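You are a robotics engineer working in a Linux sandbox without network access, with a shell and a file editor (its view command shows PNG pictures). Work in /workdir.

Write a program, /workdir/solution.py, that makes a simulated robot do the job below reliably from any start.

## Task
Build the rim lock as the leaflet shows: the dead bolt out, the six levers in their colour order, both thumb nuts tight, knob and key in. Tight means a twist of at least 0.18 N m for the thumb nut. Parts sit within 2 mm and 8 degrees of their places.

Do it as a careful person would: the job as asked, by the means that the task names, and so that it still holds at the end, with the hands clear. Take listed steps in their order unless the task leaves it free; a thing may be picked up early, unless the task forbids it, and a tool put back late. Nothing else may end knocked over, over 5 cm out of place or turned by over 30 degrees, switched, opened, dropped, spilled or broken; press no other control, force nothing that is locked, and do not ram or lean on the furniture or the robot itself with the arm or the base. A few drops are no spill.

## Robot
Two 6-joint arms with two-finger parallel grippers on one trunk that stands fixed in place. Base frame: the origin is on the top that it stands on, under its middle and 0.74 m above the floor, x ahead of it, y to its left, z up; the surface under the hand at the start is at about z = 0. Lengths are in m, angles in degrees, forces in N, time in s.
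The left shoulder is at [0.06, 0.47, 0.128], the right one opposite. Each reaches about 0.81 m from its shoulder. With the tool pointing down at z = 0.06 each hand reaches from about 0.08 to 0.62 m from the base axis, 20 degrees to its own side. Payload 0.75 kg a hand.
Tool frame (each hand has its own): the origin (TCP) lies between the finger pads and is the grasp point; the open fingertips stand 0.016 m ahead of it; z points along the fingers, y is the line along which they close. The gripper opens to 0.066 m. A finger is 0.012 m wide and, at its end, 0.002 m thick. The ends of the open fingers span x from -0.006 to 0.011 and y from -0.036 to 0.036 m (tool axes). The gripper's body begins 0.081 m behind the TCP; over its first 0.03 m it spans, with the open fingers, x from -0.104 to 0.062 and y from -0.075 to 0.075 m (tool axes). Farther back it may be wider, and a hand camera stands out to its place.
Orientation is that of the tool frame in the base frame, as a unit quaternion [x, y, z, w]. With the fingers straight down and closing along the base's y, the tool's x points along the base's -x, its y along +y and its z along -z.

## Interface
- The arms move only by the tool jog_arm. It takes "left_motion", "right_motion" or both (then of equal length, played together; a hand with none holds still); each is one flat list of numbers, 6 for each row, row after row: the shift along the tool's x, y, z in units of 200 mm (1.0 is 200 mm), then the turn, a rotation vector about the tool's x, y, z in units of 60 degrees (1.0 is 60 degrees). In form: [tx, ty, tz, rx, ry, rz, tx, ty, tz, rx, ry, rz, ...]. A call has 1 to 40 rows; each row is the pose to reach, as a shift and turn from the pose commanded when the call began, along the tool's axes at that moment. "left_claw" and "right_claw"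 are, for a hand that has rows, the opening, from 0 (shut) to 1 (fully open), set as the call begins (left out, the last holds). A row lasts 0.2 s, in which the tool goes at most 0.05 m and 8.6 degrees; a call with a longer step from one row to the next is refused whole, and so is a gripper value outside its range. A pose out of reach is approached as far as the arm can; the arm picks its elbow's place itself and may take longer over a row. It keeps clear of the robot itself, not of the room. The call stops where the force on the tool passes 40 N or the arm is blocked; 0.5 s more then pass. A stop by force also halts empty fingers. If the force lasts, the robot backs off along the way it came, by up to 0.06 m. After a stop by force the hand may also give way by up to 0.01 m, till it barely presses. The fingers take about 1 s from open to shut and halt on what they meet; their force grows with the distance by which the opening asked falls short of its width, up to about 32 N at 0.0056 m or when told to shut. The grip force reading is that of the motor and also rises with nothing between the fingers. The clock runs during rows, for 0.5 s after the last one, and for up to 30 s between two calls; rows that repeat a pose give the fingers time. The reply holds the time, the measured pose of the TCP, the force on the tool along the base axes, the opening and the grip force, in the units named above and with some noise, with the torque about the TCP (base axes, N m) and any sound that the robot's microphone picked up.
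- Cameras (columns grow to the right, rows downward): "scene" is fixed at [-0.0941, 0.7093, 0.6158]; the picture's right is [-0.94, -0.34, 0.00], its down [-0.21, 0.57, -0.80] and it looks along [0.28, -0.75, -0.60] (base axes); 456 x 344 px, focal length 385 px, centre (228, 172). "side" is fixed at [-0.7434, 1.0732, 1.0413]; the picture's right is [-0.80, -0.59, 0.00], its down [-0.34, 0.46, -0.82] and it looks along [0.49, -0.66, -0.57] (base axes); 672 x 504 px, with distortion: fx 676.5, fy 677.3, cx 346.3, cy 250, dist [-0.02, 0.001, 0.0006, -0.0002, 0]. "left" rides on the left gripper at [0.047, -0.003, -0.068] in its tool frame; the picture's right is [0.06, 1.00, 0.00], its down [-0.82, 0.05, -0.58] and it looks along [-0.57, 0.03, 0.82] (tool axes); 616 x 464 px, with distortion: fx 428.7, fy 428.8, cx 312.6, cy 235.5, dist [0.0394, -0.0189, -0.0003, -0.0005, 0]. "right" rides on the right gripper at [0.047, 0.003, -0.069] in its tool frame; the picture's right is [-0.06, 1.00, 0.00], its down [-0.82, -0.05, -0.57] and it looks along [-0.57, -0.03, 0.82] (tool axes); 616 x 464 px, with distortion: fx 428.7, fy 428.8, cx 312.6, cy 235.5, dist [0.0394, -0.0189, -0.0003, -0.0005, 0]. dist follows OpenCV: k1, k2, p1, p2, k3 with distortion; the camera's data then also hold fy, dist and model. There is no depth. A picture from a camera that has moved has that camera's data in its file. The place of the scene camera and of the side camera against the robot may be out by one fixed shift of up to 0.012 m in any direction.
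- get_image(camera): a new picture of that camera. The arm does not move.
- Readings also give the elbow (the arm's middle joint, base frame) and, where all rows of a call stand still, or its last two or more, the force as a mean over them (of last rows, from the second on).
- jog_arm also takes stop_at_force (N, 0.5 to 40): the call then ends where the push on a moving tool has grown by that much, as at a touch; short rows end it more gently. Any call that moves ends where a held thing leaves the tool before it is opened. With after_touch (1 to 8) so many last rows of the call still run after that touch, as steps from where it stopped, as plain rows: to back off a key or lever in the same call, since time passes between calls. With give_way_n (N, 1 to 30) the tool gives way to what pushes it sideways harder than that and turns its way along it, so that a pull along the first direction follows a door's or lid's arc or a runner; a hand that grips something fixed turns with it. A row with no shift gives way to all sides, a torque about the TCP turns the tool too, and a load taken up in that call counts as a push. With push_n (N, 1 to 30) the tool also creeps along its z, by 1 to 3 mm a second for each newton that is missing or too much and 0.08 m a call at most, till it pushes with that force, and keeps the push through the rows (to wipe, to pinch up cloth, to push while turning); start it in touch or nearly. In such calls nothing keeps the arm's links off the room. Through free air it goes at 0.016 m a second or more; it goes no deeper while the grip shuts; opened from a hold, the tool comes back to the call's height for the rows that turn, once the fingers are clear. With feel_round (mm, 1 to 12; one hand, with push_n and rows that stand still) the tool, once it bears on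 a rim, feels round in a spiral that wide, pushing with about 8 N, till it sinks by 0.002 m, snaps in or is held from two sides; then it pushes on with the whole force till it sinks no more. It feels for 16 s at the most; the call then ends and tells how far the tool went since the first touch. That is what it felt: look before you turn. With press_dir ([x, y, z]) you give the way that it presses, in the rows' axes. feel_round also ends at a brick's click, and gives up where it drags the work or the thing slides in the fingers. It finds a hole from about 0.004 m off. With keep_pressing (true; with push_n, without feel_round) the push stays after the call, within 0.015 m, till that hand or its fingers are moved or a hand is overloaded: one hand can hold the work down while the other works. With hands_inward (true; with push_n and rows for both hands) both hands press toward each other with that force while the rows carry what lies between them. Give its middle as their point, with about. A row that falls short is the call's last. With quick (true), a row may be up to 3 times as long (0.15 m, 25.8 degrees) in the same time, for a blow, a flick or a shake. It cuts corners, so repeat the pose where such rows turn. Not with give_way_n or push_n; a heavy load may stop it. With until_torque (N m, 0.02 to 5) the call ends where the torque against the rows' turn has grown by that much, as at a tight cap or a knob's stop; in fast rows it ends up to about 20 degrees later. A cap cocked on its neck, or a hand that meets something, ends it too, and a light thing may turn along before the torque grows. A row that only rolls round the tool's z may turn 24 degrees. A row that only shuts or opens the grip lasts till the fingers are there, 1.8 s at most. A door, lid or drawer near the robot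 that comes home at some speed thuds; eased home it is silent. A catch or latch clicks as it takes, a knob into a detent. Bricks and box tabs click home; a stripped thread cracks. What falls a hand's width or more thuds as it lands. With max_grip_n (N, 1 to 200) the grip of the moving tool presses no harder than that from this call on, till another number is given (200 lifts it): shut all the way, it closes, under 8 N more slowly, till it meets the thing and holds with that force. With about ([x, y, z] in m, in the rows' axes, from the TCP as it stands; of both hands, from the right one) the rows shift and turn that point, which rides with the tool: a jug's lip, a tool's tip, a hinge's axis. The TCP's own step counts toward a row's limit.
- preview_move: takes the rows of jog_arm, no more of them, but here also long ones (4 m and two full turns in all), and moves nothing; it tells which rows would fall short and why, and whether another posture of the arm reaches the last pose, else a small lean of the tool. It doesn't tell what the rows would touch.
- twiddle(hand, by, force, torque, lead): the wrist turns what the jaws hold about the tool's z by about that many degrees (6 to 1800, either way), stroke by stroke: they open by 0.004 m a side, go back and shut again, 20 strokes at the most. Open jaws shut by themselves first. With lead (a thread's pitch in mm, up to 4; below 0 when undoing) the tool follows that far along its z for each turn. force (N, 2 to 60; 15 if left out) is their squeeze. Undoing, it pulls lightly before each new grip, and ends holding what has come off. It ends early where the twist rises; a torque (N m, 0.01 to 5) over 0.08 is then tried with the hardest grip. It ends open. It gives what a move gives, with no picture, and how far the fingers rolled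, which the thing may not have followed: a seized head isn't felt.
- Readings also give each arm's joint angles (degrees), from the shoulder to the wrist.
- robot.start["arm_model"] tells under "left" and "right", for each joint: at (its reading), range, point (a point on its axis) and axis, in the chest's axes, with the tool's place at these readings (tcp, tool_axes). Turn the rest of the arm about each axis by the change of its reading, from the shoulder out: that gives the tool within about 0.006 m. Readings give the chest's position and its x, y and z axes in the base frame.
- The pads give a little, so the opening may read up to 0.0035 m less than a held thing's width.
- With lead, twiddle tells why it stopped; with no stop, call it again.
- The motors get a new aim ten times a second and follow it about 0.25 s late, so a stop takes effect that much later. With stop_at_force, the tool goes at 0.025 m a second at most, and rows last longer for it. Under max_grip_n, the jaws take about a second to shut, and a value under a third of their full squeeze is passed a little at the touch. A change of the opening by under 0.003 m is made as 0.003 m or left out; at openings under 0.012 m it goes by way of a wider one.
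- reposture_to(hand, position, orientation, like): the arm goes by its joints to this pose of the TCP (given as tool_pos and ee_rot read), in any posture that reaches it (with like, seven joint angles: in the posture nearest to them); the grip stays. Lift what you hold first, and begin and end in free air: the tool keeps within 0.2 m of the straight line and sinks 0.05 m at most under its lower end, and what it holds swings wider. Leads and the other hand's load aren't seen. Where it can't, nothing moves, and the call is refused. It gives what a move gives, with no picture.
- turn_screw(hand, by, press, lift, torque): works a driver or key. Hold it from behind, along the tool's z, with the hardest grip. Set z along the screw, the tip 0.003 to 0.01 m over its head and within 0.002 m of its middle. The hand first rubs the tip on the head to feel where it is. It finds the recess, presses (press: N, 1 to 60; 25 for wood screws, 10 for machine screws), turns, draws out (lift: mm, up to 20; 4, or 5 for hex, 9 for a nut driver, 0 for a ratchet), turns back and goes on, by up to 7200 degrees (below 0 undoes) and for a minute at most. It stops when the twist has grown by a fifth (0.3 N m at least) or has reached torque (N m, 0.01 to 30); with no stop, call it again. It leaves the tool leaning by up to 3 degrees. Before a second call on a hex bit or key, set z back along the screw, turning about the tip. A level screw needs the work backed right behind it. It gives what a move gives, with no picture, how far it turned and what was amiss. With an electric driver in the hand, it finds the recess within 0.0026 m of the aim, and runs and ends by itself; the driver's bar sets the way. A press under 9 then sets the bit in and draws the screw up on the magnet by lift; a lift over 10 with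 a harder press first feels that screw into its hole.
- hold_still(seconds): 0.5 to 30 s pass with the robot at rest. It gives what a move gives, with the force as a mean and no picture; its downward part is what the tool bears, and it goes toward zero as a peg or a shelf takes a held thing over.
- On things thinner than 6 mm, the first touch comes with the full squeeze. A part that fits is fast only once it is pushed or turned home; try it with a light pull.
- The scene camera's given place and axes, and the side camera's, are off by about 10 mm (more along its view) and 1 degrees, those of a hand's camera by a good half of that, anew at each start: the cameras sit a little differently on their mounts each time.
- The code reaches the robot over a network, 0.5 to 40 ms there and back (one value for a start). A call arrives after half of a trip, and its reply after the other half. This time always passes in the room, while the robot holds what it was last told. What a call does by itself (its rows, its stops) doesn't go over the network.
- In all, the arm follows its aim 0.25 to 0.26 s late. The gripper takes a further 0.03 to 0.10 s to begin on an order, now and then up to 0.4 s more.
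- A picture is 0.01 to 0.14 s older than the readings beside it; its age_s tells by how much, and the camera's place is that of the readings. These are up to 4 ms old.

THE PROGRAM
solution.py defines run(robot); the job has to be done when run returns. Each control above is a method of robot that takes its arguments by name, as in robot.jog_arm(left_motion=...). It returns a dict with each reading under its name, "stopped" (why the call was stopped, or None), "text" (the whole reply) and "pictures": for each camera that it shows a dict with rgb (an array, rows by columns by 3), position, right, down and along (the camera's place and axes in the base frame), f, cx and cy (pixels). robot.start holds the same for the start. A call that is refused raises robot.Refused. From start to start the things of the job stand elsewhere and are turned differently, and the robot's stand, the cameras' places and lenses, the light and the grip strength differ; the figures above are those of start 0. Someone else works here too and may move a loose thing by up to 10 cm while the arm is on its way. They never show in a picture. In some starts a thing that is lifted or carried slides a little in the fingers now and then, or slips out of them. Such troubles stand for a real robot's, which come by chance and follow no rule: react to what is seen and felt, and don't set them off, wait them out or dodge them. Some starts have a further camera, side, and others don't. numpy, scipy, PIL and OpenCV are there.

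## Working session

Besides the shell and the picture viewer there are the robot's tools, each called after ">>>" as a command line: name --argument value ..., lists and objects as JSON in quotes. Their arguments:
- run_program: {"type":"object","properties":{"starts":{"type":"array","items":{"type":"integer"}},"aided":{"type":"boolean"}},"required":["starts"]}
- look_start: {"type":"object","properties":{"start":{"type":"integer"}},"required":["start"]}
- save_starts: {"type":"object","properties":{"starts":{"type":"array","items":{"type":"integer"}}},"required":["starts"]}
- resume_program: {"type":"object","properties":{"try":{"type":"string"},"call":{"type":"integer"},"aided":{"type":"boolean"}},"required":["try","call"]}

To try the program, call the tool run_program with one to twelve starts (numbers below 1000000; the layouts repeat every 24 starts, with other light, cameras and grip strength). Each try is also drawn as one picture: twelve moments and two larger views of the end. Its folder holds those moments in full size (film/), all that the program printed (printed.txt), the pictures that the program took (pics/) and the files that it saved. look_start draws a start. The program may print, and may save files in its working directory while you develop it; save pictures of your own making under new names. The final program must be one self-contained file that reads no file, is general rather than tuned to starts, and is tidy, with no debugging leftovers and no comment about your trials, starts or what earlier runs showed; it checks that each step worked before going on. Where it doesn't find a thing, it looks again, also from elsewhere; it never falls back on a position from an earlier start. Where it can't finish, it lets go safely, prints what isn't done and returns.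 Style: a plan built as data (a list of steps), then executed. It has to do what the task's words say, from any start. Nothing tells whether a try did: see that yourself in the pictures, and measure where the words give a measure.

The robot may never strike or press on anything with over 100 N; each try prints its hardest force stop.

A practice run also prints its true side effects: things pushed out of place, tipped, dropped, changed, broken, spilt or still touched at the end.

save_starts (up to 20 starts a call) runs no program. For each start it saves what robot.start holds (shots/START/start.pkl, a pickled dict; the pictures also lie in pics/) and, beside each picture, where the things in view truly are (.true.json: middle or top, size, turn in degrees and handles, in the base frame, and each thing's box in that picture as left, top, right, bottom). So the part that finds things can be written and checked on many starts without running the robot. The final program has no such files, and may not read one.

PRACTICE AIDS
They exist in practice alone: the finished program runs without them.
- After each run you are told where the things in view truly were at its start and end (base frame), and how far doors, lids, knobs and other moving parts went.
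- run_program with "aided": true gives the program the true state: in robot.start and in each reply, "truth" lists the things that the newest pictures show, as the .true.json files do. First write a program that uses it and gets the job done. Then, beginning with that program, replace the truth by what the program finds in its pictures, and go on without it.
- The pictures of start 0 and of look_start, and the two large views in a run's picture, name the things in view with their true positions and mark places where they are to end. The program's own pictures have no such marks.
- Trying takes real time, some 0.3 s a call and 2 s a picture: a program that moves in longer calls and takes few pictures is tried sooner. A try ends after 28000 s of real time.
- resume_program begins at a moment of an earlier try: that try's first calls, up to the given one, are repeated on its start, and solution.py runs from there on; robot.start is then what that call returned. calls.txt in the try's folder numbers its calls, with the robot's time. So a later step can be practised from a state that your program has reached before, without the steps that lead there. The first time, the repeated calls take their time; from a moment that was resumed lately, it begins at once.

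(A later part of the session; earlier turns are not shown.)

```bash
cd /workdir && ls && wc -l src/*.py dev/*.py && ls runs | tail -20
```

```text
dev
pics
runs
shots
solution.py
src
start0
tmp
   89 src/00_head.py
  114 src/10_shape.py
  130 src/20_picture.py
   52 src/25_chart.py
   48 src/30_kin.py
   56 src/40_models.py
  140 src/50_arm.py
   39 src/55_calib.py
   31 dev/base0.py
   17 dev/cal0.py
   44 dev/explore.py
   44 dev/kin.py
   90 dev/lib.py
   78 dev/rig0.py
   31 dev/x_calib.py
   38 dev/x_ctl.py
   37 dev/x_ctl2.py
   36 dev/x_ctl3.py
   27 dev/x_fric.py
   36 dev/x_parts.py
 1177 total
003_start0
004_start0
005_start0
006_start0
007_start0
007_start1
008_start0
009_start0
010_start0
010_start101
010_start202
010_start303
011_start0
011_start12
011_start13
011_start20
011_start8
```

```bash
cd /workdir && cat src/00_head.py src/10_shape.py src/20_picture.py
```

```text
"""Builds the rim lock as its leaflet shows.  Lengths are in mm and angles in degrees."""
import itertools

import cv2
import numpy as np
from scipy.optimize import least_squares
from scipy.spatial import ConvexHull
from scipy.spatial.transform import Rotation


# ---------------------------------------------------------------- poses

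def turn(axis, angle):
    c, s = np.cos(np.radians(angle)), np.sin(np.radians(angle))
    i, j = (axis + 1) % 3, (axis + 2) % 3
    m = np.eye(4)
    m[i, i], m[i, j], m[j, i], m[j, j] = c, -s, s, c
    return m


def rx(angle):
    return turn(0, angle)


def ry(angle):
    return turn(1, angle)


def rz(angle):
    return turn(2, angle)


def at(x, y, z):
    m = np.eye(4)
    m[:3, 3] = x, y, z
    return m


def pose(rotation, position):
    m = at(*position)
    m[:3, :3] = rotation[:3, :3]
    return m


def inv(m):
    return pose(m[:3, :3].T, -m[:3, :3].T @ m[:3, 3])


def apply(m, points):
    return np.asarray(points, float) @ m[:3, :3].T + m[:3, 3]


def from_step(step):
    """Pose from a shift and a rotation vector."""
    return pose(cv2.Rodrigues(np.radians(np.asarray(step[3:], float)))[0], step[:3])


def to_step(m):
    return np.r_[m[:3, 3], Rotation.from_matrix(m[:3, :3]).as_rotvec(degrees=True)]


def carry(m):
    """Matrix that takes a small step in a thing's axes to the axes in which it has the pose m."""
    a = np.zeros((6, 6))
    a[:3, :3] = a[3:, 3:] = m[:3, :3]
    a[:3, 3:] = np.radians(np.cross(m[:3, 3], m[:3, :3].T).T)
    return a


def spread(*sigmas):
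    return np.diag(np.square(np.array(sigmas, float)))


def unit(v):
    return v / np.maximum(np.linalg.norm(v, axis=-1, keepdims=True), 1e-12)


def heading(m):
    return np.degrees(np.arctan2(m[1, 0], m[0, 0]))


def lean(m):
    return np.degrees(np.arccos(np.clip(m[2, 2], -1, 1)))


def wrap(angle, period=360):
    return (angle + period / 2) % period - period / 2


# ---------------------------------------------------------------- edge models

def circle(x, y, radius, n=24, start=0):
    a = np.radians(start) + np.arange(n) * 2 * np.pi / n
    return np.c_[x + radius * np.cos(a), y + radius * np.sin(a)]


def rectangle(x0, x1, y0, y1, radius=0):
    if not radius:
        return np.array([(x1, y1), (x0, y1), (x0, y0), (x1, y0)], float)
    centres = rectangle(x0 + radius, x1 - radius, y0 + radius, y1 - radius)
    return np.vstack([circle(*c, radius, 16, 90 * k)[:5] for k, c in enumerate(centres)])


class Shape:
    """The edges of a rigid thing, and convex solids that stand for its bulk."""

    def __init__(self):
        self.edges = np.zeros((0, 5, 3))  # two ends, the normals of two faces, (is sharp, 0, 0)
        self.corners = []
        self._solids = self._samples = None

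    def loft(self, rings, hole=False, solid=True, place=np.eye(4)):
        """A skin over counter-clockwise rings of equally many points, from the bottom up."""
        rings = apply(place, rings)
        ahead = np.roll(rings, -1, axis=1)
        side = unit(np.cross(ahead[1:] - rings[:-1], rings[1:] - ahead[:-1])) * (-1 if hole else 1)
        cap = np.broadcast_to(place[:3, 2], side[:1].shape)
        faces = np.concatenate([-cap, side, cap])
        for a, b, m, n in ((rings, ahead, faces[:-1], faces[1:]),
                           (rings[:-1], rings[1:], side, np.roll(side, 1, axis=1))):
            sharp = (np.sum(m * n, axis=-1, keepdims=True) < 0.85) * np.array([1., 0, 0])
            self.edges = np.vstack([self.edges, np.stack([a, b, m, n, sharp], axis=2).reshape(-1, 5, 3)])
        if solid and not hole:
            self.corners.append(rings.reshape(-1, 3))
        return self

    def prism(self, outline, z0, z1, **how):
        return self.loft([np.c_[outline, np.full(len(outline), z)] for z in (z0, z1)], **how)

    def box(self, x0, x1, y0, y1, z0, z1, **how):
        return self.prism(rectangle(x0, x1, y0, y1), z0, z1, **how)

    def lathe(self, x, y, profile, **how):
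        return self.loft([np.c_[circle(x, y, r), np.full(24, z)] for r, z in profile], **how)

    def rod(self, x, y, radius, z0, z1, **how):
        return self.lathe(x, y, [(radius, z0), (radius, z1)], **how)

    def mark(self, points, normal=(0, 0, 1)):
        """An open line drawn on a face."""
        rows = [[a, b, normal, normal, (1, 0, 0)] for a, b in zip(points, points[1:])]
        self.edges = np.vstack([self.edges, np.array(rows, float)])
        return self

    def bulk(self, x0, x1, y0, y1, z0, z1):
        self.corners.append(np.array(list(itertools.product((x0, x1), (y0, y1), (z0, z1))), float))
        return self

    def add(self, other, place=np.eye(4), edges=True):
        if edges:
            moved = other.edges.copy()
            moved[:, :2] = apply(place, moved[:, :2])
            moved[:, 2:4] = moved[:, 2:4] @ place[:3, :3].T
            self.edges = np.vstack([self.edges, moved])
        self.corners += [apply(place, c) for c in other.corners]
        return self

    @property
    def solids(self):
        if self._solids is None:
            self._solids = [np.unique(ConvexHull(c).equations.round(5), axis=0) for c in self.corners]
        return self._solids

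    @property
    def samples(self):
        """Points about a millimetre apart on the edges: the edge of each, and how far along it."""
        if self._samples is None:
            length = np.linalg.norm(self.edges[:, 1] - self.edges[:, 0], axis=1)
            counts = np.ceil(length / np.clip(length / 30, 1.0, 4.0)).astype(int) * (length > 0.05)
            index = np.repeat(np.arange(len(counts)), counts)
            self._samples = index, np.concatenate([(np.arange(n) + 0.5) / max(n, 1) for n in counts])
        return self._samples

    def points(self, index, along):
        return self.edges[index, 0] + along[:, None] * (self.edges[index, 1] - self.edges[index, 0])

    def seen_from(self, eye, most=2000):
        """The edge samples that face the eye and that the thing's own bulk leaves in sight."""
        index, along = self.samples
        points, edges = self.points(index, along), self.edges[index]
        toward = unit(eye - points)
        facing = np.einsum("nkj,nj->nk", edges[:, 2:4], toward)
        keep = np.where(edges[:, 4, 0] > 0, facing.max(axis=1) > 0.06, facing[:, 0] * facing[:, 1] < 0)
        keep = np.flatnonzero(keep & (np.abs(np.sum(unit(edges[:, 1] - edges[:, 0]) * toward, axis=1)) < 0.98))
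        keep = keep[np.linspace(0, len(keep) - 1, min(len(keep), most)).astype(int)]
        keep = keep[~self.hides(eye, points[keep])]
        return index[keep], along[keep]

    def hides(self, eye, points, margin=-0.12):
        """Which of the points the bulk, grown by the margin, hides from the eye."""
        hidden = np.zeros(len(points), bool)
        for planes in self.solids:
            a = planes[:, :3] @ eye + planes[:, 3] - margin
            b = points @ planes[:, :3].T + planes[:, 3] - margin
            near = ~((a > 0) & (b > 0)).any(axis=1)
            b = b[near]
            t = a / np.where(a == b, 1e-9, a - b)
            enter = np.where((a > 0) & (b <= 0), t, 0).max(axis=1)
            leave = np.where((a <= 0) & (b > 0), t, 1).min(axis=1)
            hidden[near] |= enter < leave
        return hidden


# ---------------------------------------------------------------- pictures

class Fit:
    """A pose in the camera, what the picture alone says about it, and how well the edges matched."""

    def __init__(self, place, info=np.zeros((6, 6)), pull=np.zeros(6), score=0.0, count=0):
        self.place, self.info, self.pull, self.score, self.count = place, info, pull, score, count


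class Picture:
    """An undistorted picture in which edge models are found."""

    def __init__(self, shot):
        self.focal = np.array([shot["f"], shot.get("fy", shot["f"])])
        self.centre = np.array([shot["cx"], shot["cy"]])
        self.size = shot["rgb"].shape[1::-1]
        lens = np.array([[self.focal[0], 0, self.centre[0]], [0, self.focal[1], self.centre[1]], [0, 0, 1]])
        maps = cv2.initUndistortRectifyMap(lens, np.array(shot.get("dist", np.zeros(5)), float), None, lens,
                                           self.size, cv2.CV_32FC1)
        raw = cv2.remap(shot["rgb"].astype(np.float32), *maps, cv2.INTER_CUBIC, borderMode=cv2.BORDER_REPLICATE)
        self.rgb = cv2.GaussianBlur(np.clip(raw, 0, 255), (0, 0), 0.8)
        self.slopes = [cv2.Scharr(self.rgb, cv2.CV_32F, *d) / 32 for d in ((1, 0), (0, 1))]
        level = cv2.GaussianBlur(self.rgb.mean(axis=2), (0, 0), 2)
        self.grain = float(np.percentile(np.linalg.norm(self.slopes[0], axis=2), 35))
        self.faint = (0.5 + 1.6 * self.grain + 0.02 * level).astype(np.float32)
        axes = np.c_[shot["right"], shot["down"], shot["along"]]
        self.given = pose(Rotation.from_matrix(axes).as_matrix(), np.array(shot["position"]) * 1000)

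    def project(self, points):
        return points[..., :2] / np.maximum(points[..., 2:], 1e-3) * self.focal + self.centre

    def rays(self, pixels):
        flat = (np.asarray(pixels, float) - self.centre) / self.focal
        return np.concatenate([flat, np.ones_like(flat[..., :1])], axis=-1)

    def inside(self, pixels, border=4):
        return np.all((pixels > border) & (pixels < np.array(self.size) - 1 - border), axis=-1)

    @staticmethod
    def read(layer, pixels):
        pixels = pixels.astype(np.float32)
        return cv2.remap(layer, pixels[..., 0], pixels[..., 1], cv2.INTER_LINEAR, borderMode=cv2.BORDER_REPLICATE)

    def clear(self, seen, blockers):
        """Which points, given in the camera, are in the picture and behind no blocker: (shape, place, margin)."""
        keep = (seen[:, 2] > 20) & self.inside(self.project(seen))
        for other, where, margin in blockers:
            k = np.flatnonzero(keep)
            keep[k] = ~other.hides(inv(where)[:3, 3], apply(inv(where), seen[k]), margin)
        return keep

    def visible(self, shape, place, blockers=()):
        index, along = shape.seen_from(inv(place)[:3, 3])
        keep = self.clear(apply(place, shape.points(index, along)), blockers)
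        return index[keep], along[keep]

    def outline(self, shape, place, index, along):
        """Pixels of edge samples, and the edges' normals there."""
        points = shape.points(index, along)
        pixels = self.project(apply(place, points))
        ahead = self.project(apply(place, points + 0.1 * unit(shape.edges[index, 1] - shape.edges[index, 0])))
        return points, pixels, unit(ahead - pixels)[:, ::-1] * [1, -1]

    def across(self, pixels, normals):
        """Slope across edges with these normals, and how sure it is (0 to 1) that one runs there."""
        gx, gy = (self.read(s, pixels) for s in self.slopes)
        nx, ny = normals[:, None, :1], normals[:, None, 1:]
        slope = np.linalg.norm(gx * nx + gy * ny, axis=-1)
        clean = np.maximum(slope - 1.2 * np.linalg.norm(gy * nx - gx * ny, axis=-1), 0) ** 2
        return slope, clean / (clean + self.read(self.faint, pixels) ** 2)

    def edges_near(self, pixels, normals, reach):
        """For each sample the offsets of the edges found along its normal, and their weights."""
        offsets = np.arange(-int(reach) - 1, int(reach) + 2, dtype=float)
        slope, sure = self.across(pixels[:, None] + offsets[None, :, None] * normals[:, None], normals)
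        a, b, c = slope[:, :-2], slope[:, 1:-1], slope[:, 2:]
        peak = (b > a) & (b >= c)
        fine = np.where(peak, 0.5 * (a - c) / np.minimum(a - 2 * b + c, -1e-6), 0)
        return offsets[1:-1] + fine, peak * sure[:, 1:-1]

    def rates(self, place, points, normals):
        """How many pixels each sample moves along its normal for a step of the shape in its own axes."""
        seen = apply(place, points)
        scaled = normals * self.focal / seen[:, 2:]
        g = np.c_[scaled, -np.sum(scaled * seen[:, :2], axis=1) / seen[:, 2]] @ place[:3, :3]
        return np.c_[g, np.radians(np.cross(points, g))]

    def fit(self, shape, start, cov, blockers=(), reach=6.0, prior=None):
        """Pulls the shape onto the edges within reach pixels, held to the prior pose by cov."""
        stiff, prior = np.linalg.inv(cov), start if prior is None else prior
        place, index = start, None
        for width in [w for w in (16, 9, 5, 2.5) if w < reach] + [1.4, 0.8]:
            if index is None or width > 2:
                index, along = self.visible(shape, place, blockers)
            if len(index) < 8:
                return Fit(start)
            points, pixels, normals = self.outline(shape, place, index, along)
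            offsets, sure = self.edges_near(pixels, normals, 2.5 * width + 1)
            rates, rows = self.rates(place, points, normals), np.arange(len(index))
            # the samples of one edge err together, and so count for less than their number
            share = 1 / (0.25 + 0.03 * np.bincount(index)[index]) / max(1.0, (width / 2) ** 2)
            away, step = to_step(inv(prior) @ place), np.zeros(6)
            for _ in range(5):
                miss = offsets - (rates @ step)[:, None]
                weights = sure / (1 + (miss / width) ** 2) ** 2
                best = weights.argmax(axis=1)
                w = weights[rows, best] * share
                info = rates.T @ (rates * w[:, None])
                step = np.linalg.solve(info + stiff, rates.T @ (w * offsets[rows, best]) - stiff @ away)
            place = place @ from_step(step)
        miss = offsets[rows, best] - rates @ step
        score = np.mean(sure[rows, best] * np.exp(-0.5 * (miss / 0.9) ** 2))
        return Fit(place, info, rates.T @ (w * miss), float(score), len(index))

    def slide(self, shape, place, reach, blockers=(), keep=1):
        """The best places of the shape when it is shifted across the view by up to reach pixels."""
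        index, along = self.visible(shape, place, blockers)
        if len(index) < 8:
            return []
        pick = np.linspace(0, len(index) - 1, min(len(index), 260)).astype(int)
        points, pixels, normals = self.outline(shape, place, index[pick], along[pick])
        steps = np.arange(-reach, reach + 1, 2.0)
        shifts = np.stack(np.meshgrid(steps, steps), axis=-1).reshape(-1, 2)
        score = self.across(pixels[:, None] + shifts[None], normals)[1].mean(axis=0).reshape(len(steps), -1)
        peaks = np.flatnonzero(score >= cv2.dilate(score, np.ones((5, 5), np.uint8)))
        depth = apply(place, points)[:, 2].mean()
        return [(score.flat[k], at(*(shifts[k] / self.focal * depth), 0) @ place)
                for k in peaks[np.argsort(-score.flat[peaks])[:keep]]]
```

```bash
cd /workdir && cat src/25_chart.py src/30_kin.py src/40_models.py
```

```text
class Chart:
    """A picture laid flat on a level plane, as maps of how surely an edge of each direction runs there."""

    DIRECTIONS = 12

    def __init__(self, picture, camera, centre, reach, cell, blockers=()):
        self.eye, self.centre, self.cell = camera[:3, 3], np.array(centre, float), cell
        self.half = int(np.ceil(reach / cell))
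        steps = np.arange(-self.half, self.half + 1) * cell
        grid = self.centre + np.stack([*np.meshgrid(steps, steps), np.zeros((len(steps),) * 2)], axis=-1)
        seen = apply(inv(camera), grid)
        blur = 0.5 * cell * picture.focal[0] / np.linalg.norm(self.centre - self.eye)
        source = cv2.GaussianBlur(picture.rgb, (0, 0), blur) if blur > 0.7 else picture.rgb
        self.rgb = picture.read(source, picture.project(seen))
        coarse = seen[::3, ::3]
        valid = picture.clear(coarse.reshape(-1, 3), blockers).reshape(coarse.shape[:2]).astype(np.uint8)
        self.valid = cv2.resize(cv2.erode(valid, None), grid.shape[:2], interpolation=cv2.INTER_NEAREST) > 0
        gx, gy = (cv2.Scharr(self.rgb, cv2.CV_32F, *d) / 32 for d in ((1, 0), (0, 1)))
        faint = 0.6 + 1.6 * picture.grain / max(1.0, blur) + 0.025 * self.rgb.mean(axis=2)
        angles = np.arange(self.DIRECTIONS) * np.pi / self.DIRECTIONS
        slopes = np.array([np.linalg.norm(gx * np.cos(a) + gy * np.sin(a), axis=2) for a in angles], np.float32)
        clean = np.maximum(slopes - 1.3 * np.roll(slopes, self.DIRECTIONS // 2, axis=0), 0) ** 2
        self.maps = []
        for sure in clean / (clean + faint ** 2) * self.valid:
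            sure = cv2.GaussianBlur(cv2.dilate(sure, np.ones((2, 2), np.uint8), anchor=(0, 0)), (0, 0), 0.7)
            sure = cv2.warpAffine(sure, np.float32([[1, 0, 0.5], [0, 1, 0.5]]), sure.shape)
            self.maps.append(np.where(self.valid, sure - 0.7 * cv2.GaussianBlur(sure, (0, 0), 6), 0.1))

    def flatten(self, points):
        """Where points in the room show on the chart, in cells."""
        rays = points - self.eye
        flat = self.eye + rays * ((self.centre[2] - self.eye[2]) / rays[:, 2:])
        return (flat - self.centre)[:, :2] / self.cell + self.half

    def sweep(self, shape, places, reach, keep=3):
        """The best matches, as (score, place), when each of the places is shifted level by up to reach."""
        n, found = int(np.ceil(reach / self.cell)), []
        maps = np.pad(np.array(self.maps, np.float32), ((0, 0), (n, n), (n, n)), constant_values=0.1)
        for place in places:
            index, along = shape.seen_from(apply(inv(place), self.eye), most=160)
            cells = self.flatten(apply(place, shape.points(index, along)))
            ahead = self.flatten(apply(place, shape.points(index, along + 0.01))) - cells
            bins = np.round(np.arctan2(ahead[:, 0], -ahead[:, 1]) / np.pi * self.DIRECTIONS).astype(int)
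            score = np.zeros((2 * n + 1, 2 * n + 1), np.float32)
            for (x, y), k in zip(np.clip(np.round(cells).astype(int), 0, 2 * self.half), bins % self.DIRECTIONS):
                score += maps[k, y:y + 2 * n + 1, x:x + 2 * n + 1]
            peaks = np.argwhere(score >= cv2.dilate(score, np.ones((7, 7), np.uint8)))
            for y, x in peaks[np.argsort(-score[tuple(peaks.T)])[:keep]]:
                found.append((score[y, x] / max(len(index), 1), at((x - n) * self.cell, (y - n) * self.cell, 0) @ place))
        return sorted(found, key=lambda match: -match[0])


# ---------------------------------------------------------------- arm geometry

SHOULDER = {"left": (60, 470, 128), "right": (60, -470, 128)}
JOINT_SIGN = {"left": np.array([-1, 1, 1, -1, 1, -1]), "right": np.ones(6)}
JOINT_LOW = np.array([-175, -104, 2, -175, -105, -175])
JOINT_HIGH = np.array([175, 70, 178, 175, 126, 175])
ELBOW_OFFSET, UPPER_ARM, FOREARM, HAND = 59.5, 300.0, 300.0, 199.7
DOWN = ry(180)


def links(side, q):
    """The frame behind each joint, and last the tool's."""
    frames = [at(*SHOULDER[side]) @ rz(q[0])]
    for step in (ry(q[1]), at(ELBOW_OFFSET, 0, UPPER_ARM) @ ry(q[2]), at(0, 0, FOREARM) @ rz(q[3]),
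                 ry(q[4]), rz(q[5]), at(0, 0, HAND)):
        frames.append(frames[-1] @ step)
    return frames


def tool_pose(side, q):
    return links(side, q)[-1]


def joint_angles(side, tool):
    """Joint angles for a tool pose, with the elbow up and the wrist bent down; None when out of reach."""
    wrist = tool[:3, 3] - HAND * tool[:3, 2] - SHOULDER[side]
    upper = np.hypot(ELBOW_OFFSET, UPPER_ARM)
    cosine = (wrist @ wrist - upper ** 2 - FOREARM ** 2) / (2 * upper * FOREARM)
    if abs(cosine) > 1:
        return None
    bend, offset = np.arccos(cosine), np.arctan2(ELBOW_OFFSET, UPPER_ARM)
    rise = np.arctan2(np.hypot(*wrist[:2]), wrist[2]) - np.arctan2(FOREARM * np.sin(bend), upper + FOREARM * cosine)
    q = np.degrees([np.arctan2(wrist[1], wrist[0]), rise - offset, bend + offset])
    w = (rz(q[0]) @ ry(q[1] + q[2]))[:3, :3].T @ tool[:3, :3]
    return np.r_[q, np.degrees([np.arctan2(w[1, 2], w[0, 2]), np.arccos(np.clip(w[2, 2], -1, 1)),
                                np.arctan2(w[2, 1], -w[2, 0])])]


def joint_room(q):
    return -np.inf if q is None else min((q - JOINT_LOW).min(), (JOINT_HIGH - q).min())


def joint_rates(frames, place):
    """The step of a thing that rides on the tool, in its own axes, for a degree of each joint."""
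    back = inv(place)
    return np.array([carry(back @ f)[:, 3 + axis] for f, axis in zip(frames, (2, 1, 1, 2, 1, 2))]).T


# ---------------------------------------------------------------- the robot's fingers and the lock's case

def fingers_shape(width):
    shape = Shape()
    for sign in (1, -1):
        def side(points):
            return (np.array(points, float) + [0, width / 2, 0]) * [1, sign, 1]
        root = [(16.38, 4.49, -25), (16.78, 19.81, -25), (-16.09, 19.81, -25), (-16.09, 3.94, -25)]
        tip = [(8.55, 0, 16.42), (8.55, 1.51, 16.49), (-1.36, 1.51, 16.3), (-1.36, -0.11, 16.3)]
        finger = Shape().loft(side([root, tip])[:, ::sign], solid=False)
        finger.edges = finger.edges[finger.edges[:, :2, 2].max(axis=1) > -25]
        shape.add(finger.mark(side([(6.83, 4.2, -25), (2.25, 1.78, -1.1), (-6.32, 4.13, -25)]), (0, -sign, 0)))
    return shape


def fingers_bulk(width):
    shape = Shape()
    for sign in (1, -1):
        blade = [(x, y, 16.5) for x in (-1.4, 8.6) for y in (0, 1.5)]
        blade += [(x, y, -45) for x in (-23.2, 20.5) for y in (6, 28.7)]
        carriage = list(itertools.product((-18, 18), (5, 45), (-24, -60)))
        shape.corners += [(np.array(part) + [0, width / 2, 0]) * [1, sign, 1] for part in (blade, carriage)]
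    return shape


def case_shape():
    """The case on its base plate, with the origin in the middle of the top of its walls."""
    s, plate, floor = Shape(), -26.65, FLOOR
    s.prism(rectangle(-92.1, 92.1, -58.1, 58.1, 2), -32, plate)
    for a, b in itertools.product((-1, 1), repeat=2):
        s.prism(circle(82 * a, 47 * b, 4.33, 6, 30), plate, -22.3, solid=False)
        end = 40 if a == b == 1 else 30
        bracket = np.array([(69.1, 53.1), (45.9, 53.1), (45.9, 46.3), (62.3, 46.3), (62.3, end), (69.1, end)])
        s.prism((bracket * [a, b])[::a * b], plate, -16.6, solid=False)
    inside = [(62, -17.4), (58.9, -17.4), (58.9, -42.9), (-58.9, -42.9), (-58.9, 42.9), (58.9, 42.9), (58.9, 38.4)]
    s.prism(np.vstack([[(62, 38.4)], rectangle(-62.05, 62.05, -46.05, 46.05, 2.5), inside]), floor, 0, solid=False)
    for x0, x1, y0, y1 in ((-61, 61, 43, 46), (-61, 61, -46, -43), (-62, -59, -43, 43), (59, 62, -43, -17.5),
                           (59, 62, 38.5, 43)):
        s.bulk(x0, x1, y0, y1, plate, 0)
    s.bulk(-61, 62, -45, 45, plate, floor).box(58.9, 62.05, 5.4, 17.65, floor, 0)
    s.mark([(62, -17.4, floor), (62, 5.4, floor)]).mark([(62, 17.65, floor), (62, 38.4, floor)])
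    s.mark(np.c_[circle(*FOLLOWER_HOLE, 6.43)[[*range(24), 0]], np.full(25, floor)])
    for stud in STUDS:
        s.rod(*stud, 5.07, floor, 0).lathe(*stud, [(2.22, 0), (2.22, 11), (1.6, 12)])
    s.rod(*PIVOT, 1.75, floor, 0).rod(*KEY_PIN, 1.57, floor, -4.1).box(-51.15, -47.5, 20.9, 35.1, floor, -3.5)
    cradle = [(-7.8, floor), (7.8, floor), (7.8, -9.2), (5, -9.2), (5, -14.9), (-5, -14.9), (-5, -9.2), (-7.8, -9.2)]
    for x in (-19.5, -43.05):
        s.prism(np.array(cradle), x - 2.4, x + 2.4, place=at(0, 28, 0) @ rz(90) @ rx(90), solid=False)
        s.bulk(x - 2.4, x + 2.4, 20.2, 35.8, floor, -14.9)
    return s


CASE_HEIGHT, FLOOR = 32.0, -22.45
PIVOT, KEY_PIN, FOLLOWER_HOLE, STUDS = (-34, -6), (-2.05, -29.6), (8, 28), ((47, -33), (-48, -33))
```

```bash
cd /workdir && cat src/50_arm.py src/55_calib.py
```

```text
# ---------------------------------------------------------------- arms

class Snag(Exception):
    """Something went wrong that another go may mend."""


FULL_OPENING = 66.0
JOINT_SCATTER = 0.15  # of the place where a joint comes to rest
STICKY = np.array([1, 1, 1, 0, 0, 1], bool)  # joints whose friction holds them while others move
JOINT_SETS = [np.flatnonzero((a, b, c, 1, 1, d)) for a, b, c, d in itertools.product((0, 1), repeat=4)]


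class Arm:
    """Drives one arm in a closed loop on its readings.  Its poses are true ones, as far as they are calibrated."""

    def __init__(self, rig, side):
        self.rig, self.side = rig, side
        self.offsets = np.zeros(15)  # shift of the shoulder, zeros of the joints, step from the tool to the hand
        self.fix = np.eye(4)  # what the last picture adds to that
        # A joint stands while its aim leads it by less than a dead band: the band's middle and half width.
        self.band = np.array([(0, 0.27), (-1.0, 0.72), (-0.45, 0.42), (0, 0.1), (0, 0.15), (0, 0.4)])
        self.band_cov = np.array([spread(*s) for s in ((.1, .1), (.5, .2), (.3, .12), (.05, .03), (.1, .05), (.1, .1))])
        self.q = self.aim = self.width = self.force = None
        self.mounts = []  # the camera in the tool, as the readings have it
        self.camera = None  # the camera in the hand, as its pictures of the fingers have it
        self.held = None

    def read(self, reply):
        q = np.array(reply[self.side + "_joint angles"])[[0, 1, 3, 4, 5, 6]] * JOINT_SIGN[self.side]
        tool = pose(Rotation.from_quat(reply[self.side + "_ee_rot"]).as_matrix(),
                    np.array(reply[self.side + "_tool_pos"]) * 1000)
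        frames, weights = links(self.side, q), np.repeat([1 / 0.1, 1 / 0.06], 3)
        rates = joint_rates(frames, frames[-1]) * weights[:, None]
        miss = to_step(inv(frames[-1]) @ tool) * weights
        self.q = q + np.linalg.solve(rates.T @ rates + np.eye(6) / 0.03 ** 2, rates.T @ miss)
        self.width = reply[self.side + "_grip_width"] * 1000
        self.force = np.array(reply[self.side + "_contact_force"])

    def chain(self, q):
        """The true frames of the links and of the hand, for a reading."""
        frames = [at(*self.offsets[:3]) @ f for f in links(self.side, q + self.offsets[3:9])]
        return frames[:6] + [frames[6] @ from_step(self.offsets[9:])]

    @property
    def hand(self):
        return self.fix @ self.chain(self.q)[-1]

    def joints_for(self, hand):
        tool = at(*-self.offsets[:3]) @ inv(self.fix) @ hand @ inv(from_step(self.offsets[9:]))
        q = joint_angles(self.side, tool)
        return None if q is None else q - self.offsets[3:9]

    def take_aim(self):
        """Makes the robot's own aim a known one, with the arm staying where it is."""
        self.aim = self.q + self.band[:, 0]
        tool = tool_pose(self.side, self.aim)
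        self.rig.call("reposture_to", hand=self.side, position=(tool[:3, 3] / 1000).tolist(),
                      orientation=Rotation.from_matrix(tool[:3, :3]).as_quat().tolist())
        self.doubt_sag(0.15)

    def play(self, aims, opening=None, **options):
        """Sends aims for the joints, one row each."""
        back = inv(tool_pose(self.side, self.aim))
        rows = [to_step(back @ tool_pose(self.side, aim)) / np.repeat([200, 60], 3) for aim in aims]
        options[self.side + "_motion"] = np.ravel(rows).tolist()
        if opening is not None:
            options[self.side + "_claw"] = float(np.clip(opening / FULL_OPENING, 0, 1))
        reply = self.rig.call("jog_arm", **options)
        self.aim = aims[-1]
        if reply["stopped"]:
            self.take_aim()
            raise Snag("the arm was stopped: " + str(reply["stopped"]))

    def doubt_sag(self, amount):
        self.band_cov[:, 0, 0] += (amount * np.array([0.3, 1, 0.7, 0.2, 0.5, 0.2])) ** 2

    def ways(self, change):
        return np.where(STICKY, np.sign(change), np.clip(change / 0.5, -1, 1))

    def aim_for(self, q, change):
        return q + self.band[:, 0] + self.ways(change) * self.band[:, 1]

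    def learn_band(self, change, moved):
        """Takes in how far the aim leads each joint that went freely, or that should have gone and did not."""
        self.doubt_sag(0.03 + 0.01 * np.abs(moved[1:3]).sum())
        for j, way in enumerate(self.ways(change)):
            h = np.array([1, way])
            surprise = self.aim[j] - self.q[j] - h @ self.band[j]
            if not STICKY[j] or moved[j] * way > 0.08 or surprise * way > 0:
                gain = self.band_cov[j] @ h / (h @ self.band_cov[j] @ h + JOINT_SCATTER ** 2)
                self.band[j] += gain * np.clip(surprise, -0.8, 0.8)
                self.band_cov[j] -= np.outer(gain, h @ self.band_cov[j])

    def follow(self, path, pace=1.0, free=True, **options):
        """Moves through joint postures, in as many rows as the robot's limits ask for."""
        aims, before, last = [self.aim], self.q, self.q
        for q in path:
            change, last = np.where(np.abs(q - last) > 0.05, q - last, 0), q
            begin, end = aims[-1], self.aim_for(q, change)
            coarse = [tool_pose(self.side, a) for a in np.linspace(begin, end, 7)]
            steps = np.array([to_step(inv(a) @ b) for a, b in zip(coarse, coarse[1:])])
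            rows = 6 * np.linalg.norm(steps.reshape(-1, 2, 3), axis=2).max(axis=0) / (45, 8) / pace
            aims += list(np.linspace(begin, end, int(np.ceil(rows.max() + 1e-6)) + 1)[1:])
        if len(aims) == 2 and np.abs(aims[1] - aims[0]).max() < 0.4:
            # the motors ignore so small a change, so slacken the shoulder's aim on the way
            aims.insert(1, aims[1] + [0, -0.4 if change[1] >= 0 else 0.4, 0, 0, 0, 0])
        aims += [aims[-1]] * (1 if len(aims) < 5 else 2)
        for k in range(1, len(aims), 20):
            self.play(aims[k:k + 20], **options)
        if free:
            self.learn_band(change, self.q - before)

    def miss(self, goal, tip):
        """The step that is left for a frame on the hand, in the goal's axes."""
        return -to_step(inv(goal) @ self.hand @ tip)

    def posture_near(self, goal, tip, allowed):
        """A posture that takes a frame on the hand to a goal close by, with few joints: each adds its scatter."""
        frames = self.chain(self.q)
        rates = joint_rates(frames, frames[-1] @ tip) / np.array(allowed)[:, None]
        miss, options = self.miss(goal, tip) / allowed, []
        for chosen in JOINT_SETS:
            a, q = rates[:, chosen], self.q.copy()
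            step = np.linalg.solve(a.T @ a + 0.05 * np.eye(len(chosen)), a.T @ miss)
            q[chosen] += step
            options.append((np.sum((a @ step - miss) ** 2) + np.sum((a * JOINT_SCATTER) ** 2), q))
        return min(options, key=lambda option: option[0])[1]

    def nudge(self, goal, tip, allowed, **options):
        self.follow([self.posture_near(goal, tip, allowed)], pace=0.15, **options)

    def settle(self, goal, tip, allowed, goes=8):
        """Nudges until the frame on the hand is as near the goal as allowed; tells whether it is."""
        for _ in range(goes):
            if np.all(np.abs(self.miss(goal, tip)) <= allowed):
                return True
            self.nudge(goal, tip, allowed)
        return bool(np.all(np.abs(self.miss(goal, tip)) <= allowed))


# ---------------------------------------------------------------- calibration

ARM_SPREAD = np.array([0.3, 0.3, 1.0, 0.5, 1.0, 1.0, 3.0, 3.0, 3.0, 0.7, 0.4, 0.6, 0.3, 0.3, 0.3])
ARM_SLACK = spread(0.3, 0.3, 0.3, 0.08, 0.08, 0.08)  # what the arm's model leaves unexplained, in the hand's axes


def with_slack(info, thing_in_hand):
    """What a fit says about the arm's model, given that the model is not exact."""
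    a = carry(inv(thing_in_hand))
    return info @ np.linalg.inv(np.eye(6) + a @ ARM_SLACK @ a.T @ info)


def calibrate(arms, fixtures, sightings):
    """Fits the arms' offsets and the places of the fixtures, which stand level, to all sightings of them."""
    column = {arm: 15 * k for k, arm in enumerate(arms)}
    column.update({thing: 15 * len(arms) + 3 * k for k, thing in enumerate(fixtures)})
    stiff = np.r_[np.tile(ARM_SPREAD ** -2, len(arms)), np.full(3 * len(fixtures), 1e-5)]
    for _ in range(8):
        normal = np.diag(stiff)
        pull = -stiff * np.r_[np.ravel([arm.offsets for arm in arms]), np.zeros(3 * len(fixtures))]
        for arm, q, thing, in_hand, info in sightings:
            frames, back = arm.chain(q), inv(thing.place)
            miss = to_step(back @ frames[-1] @ in_hand)
            rates = np.zeros((6, len(stiff)))
            rates[:, column[arm]:column[arm] + 15] = np.c_[carry(back)[:, :3], joint_rates(frames, thing.place),
                                                           carry(back @ frames[-1])]
            rates[[0, 1, 5], column[thing] + np.arange(3)] = -1
            weighed = rates.T @ info / np.sqrt(1 + miss @ info @ miss / 15)
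            normal, pull = normal + weighed @ rates, pull - weighed @ miss
        step = np.linalg.solve(normal, pull)
        for arm in arms:
            arm.offsets = arm.offsets + step[column[arm]:column[arm] + 15]
        for thing in fixtures:
            x, y, angle = step[column[thing]:column[thing] + 3]
            thing.place = thing.place @ at(x, y, 0) @ rz(angle)
        if np.abs(step).max() < 0.03:
            break
```

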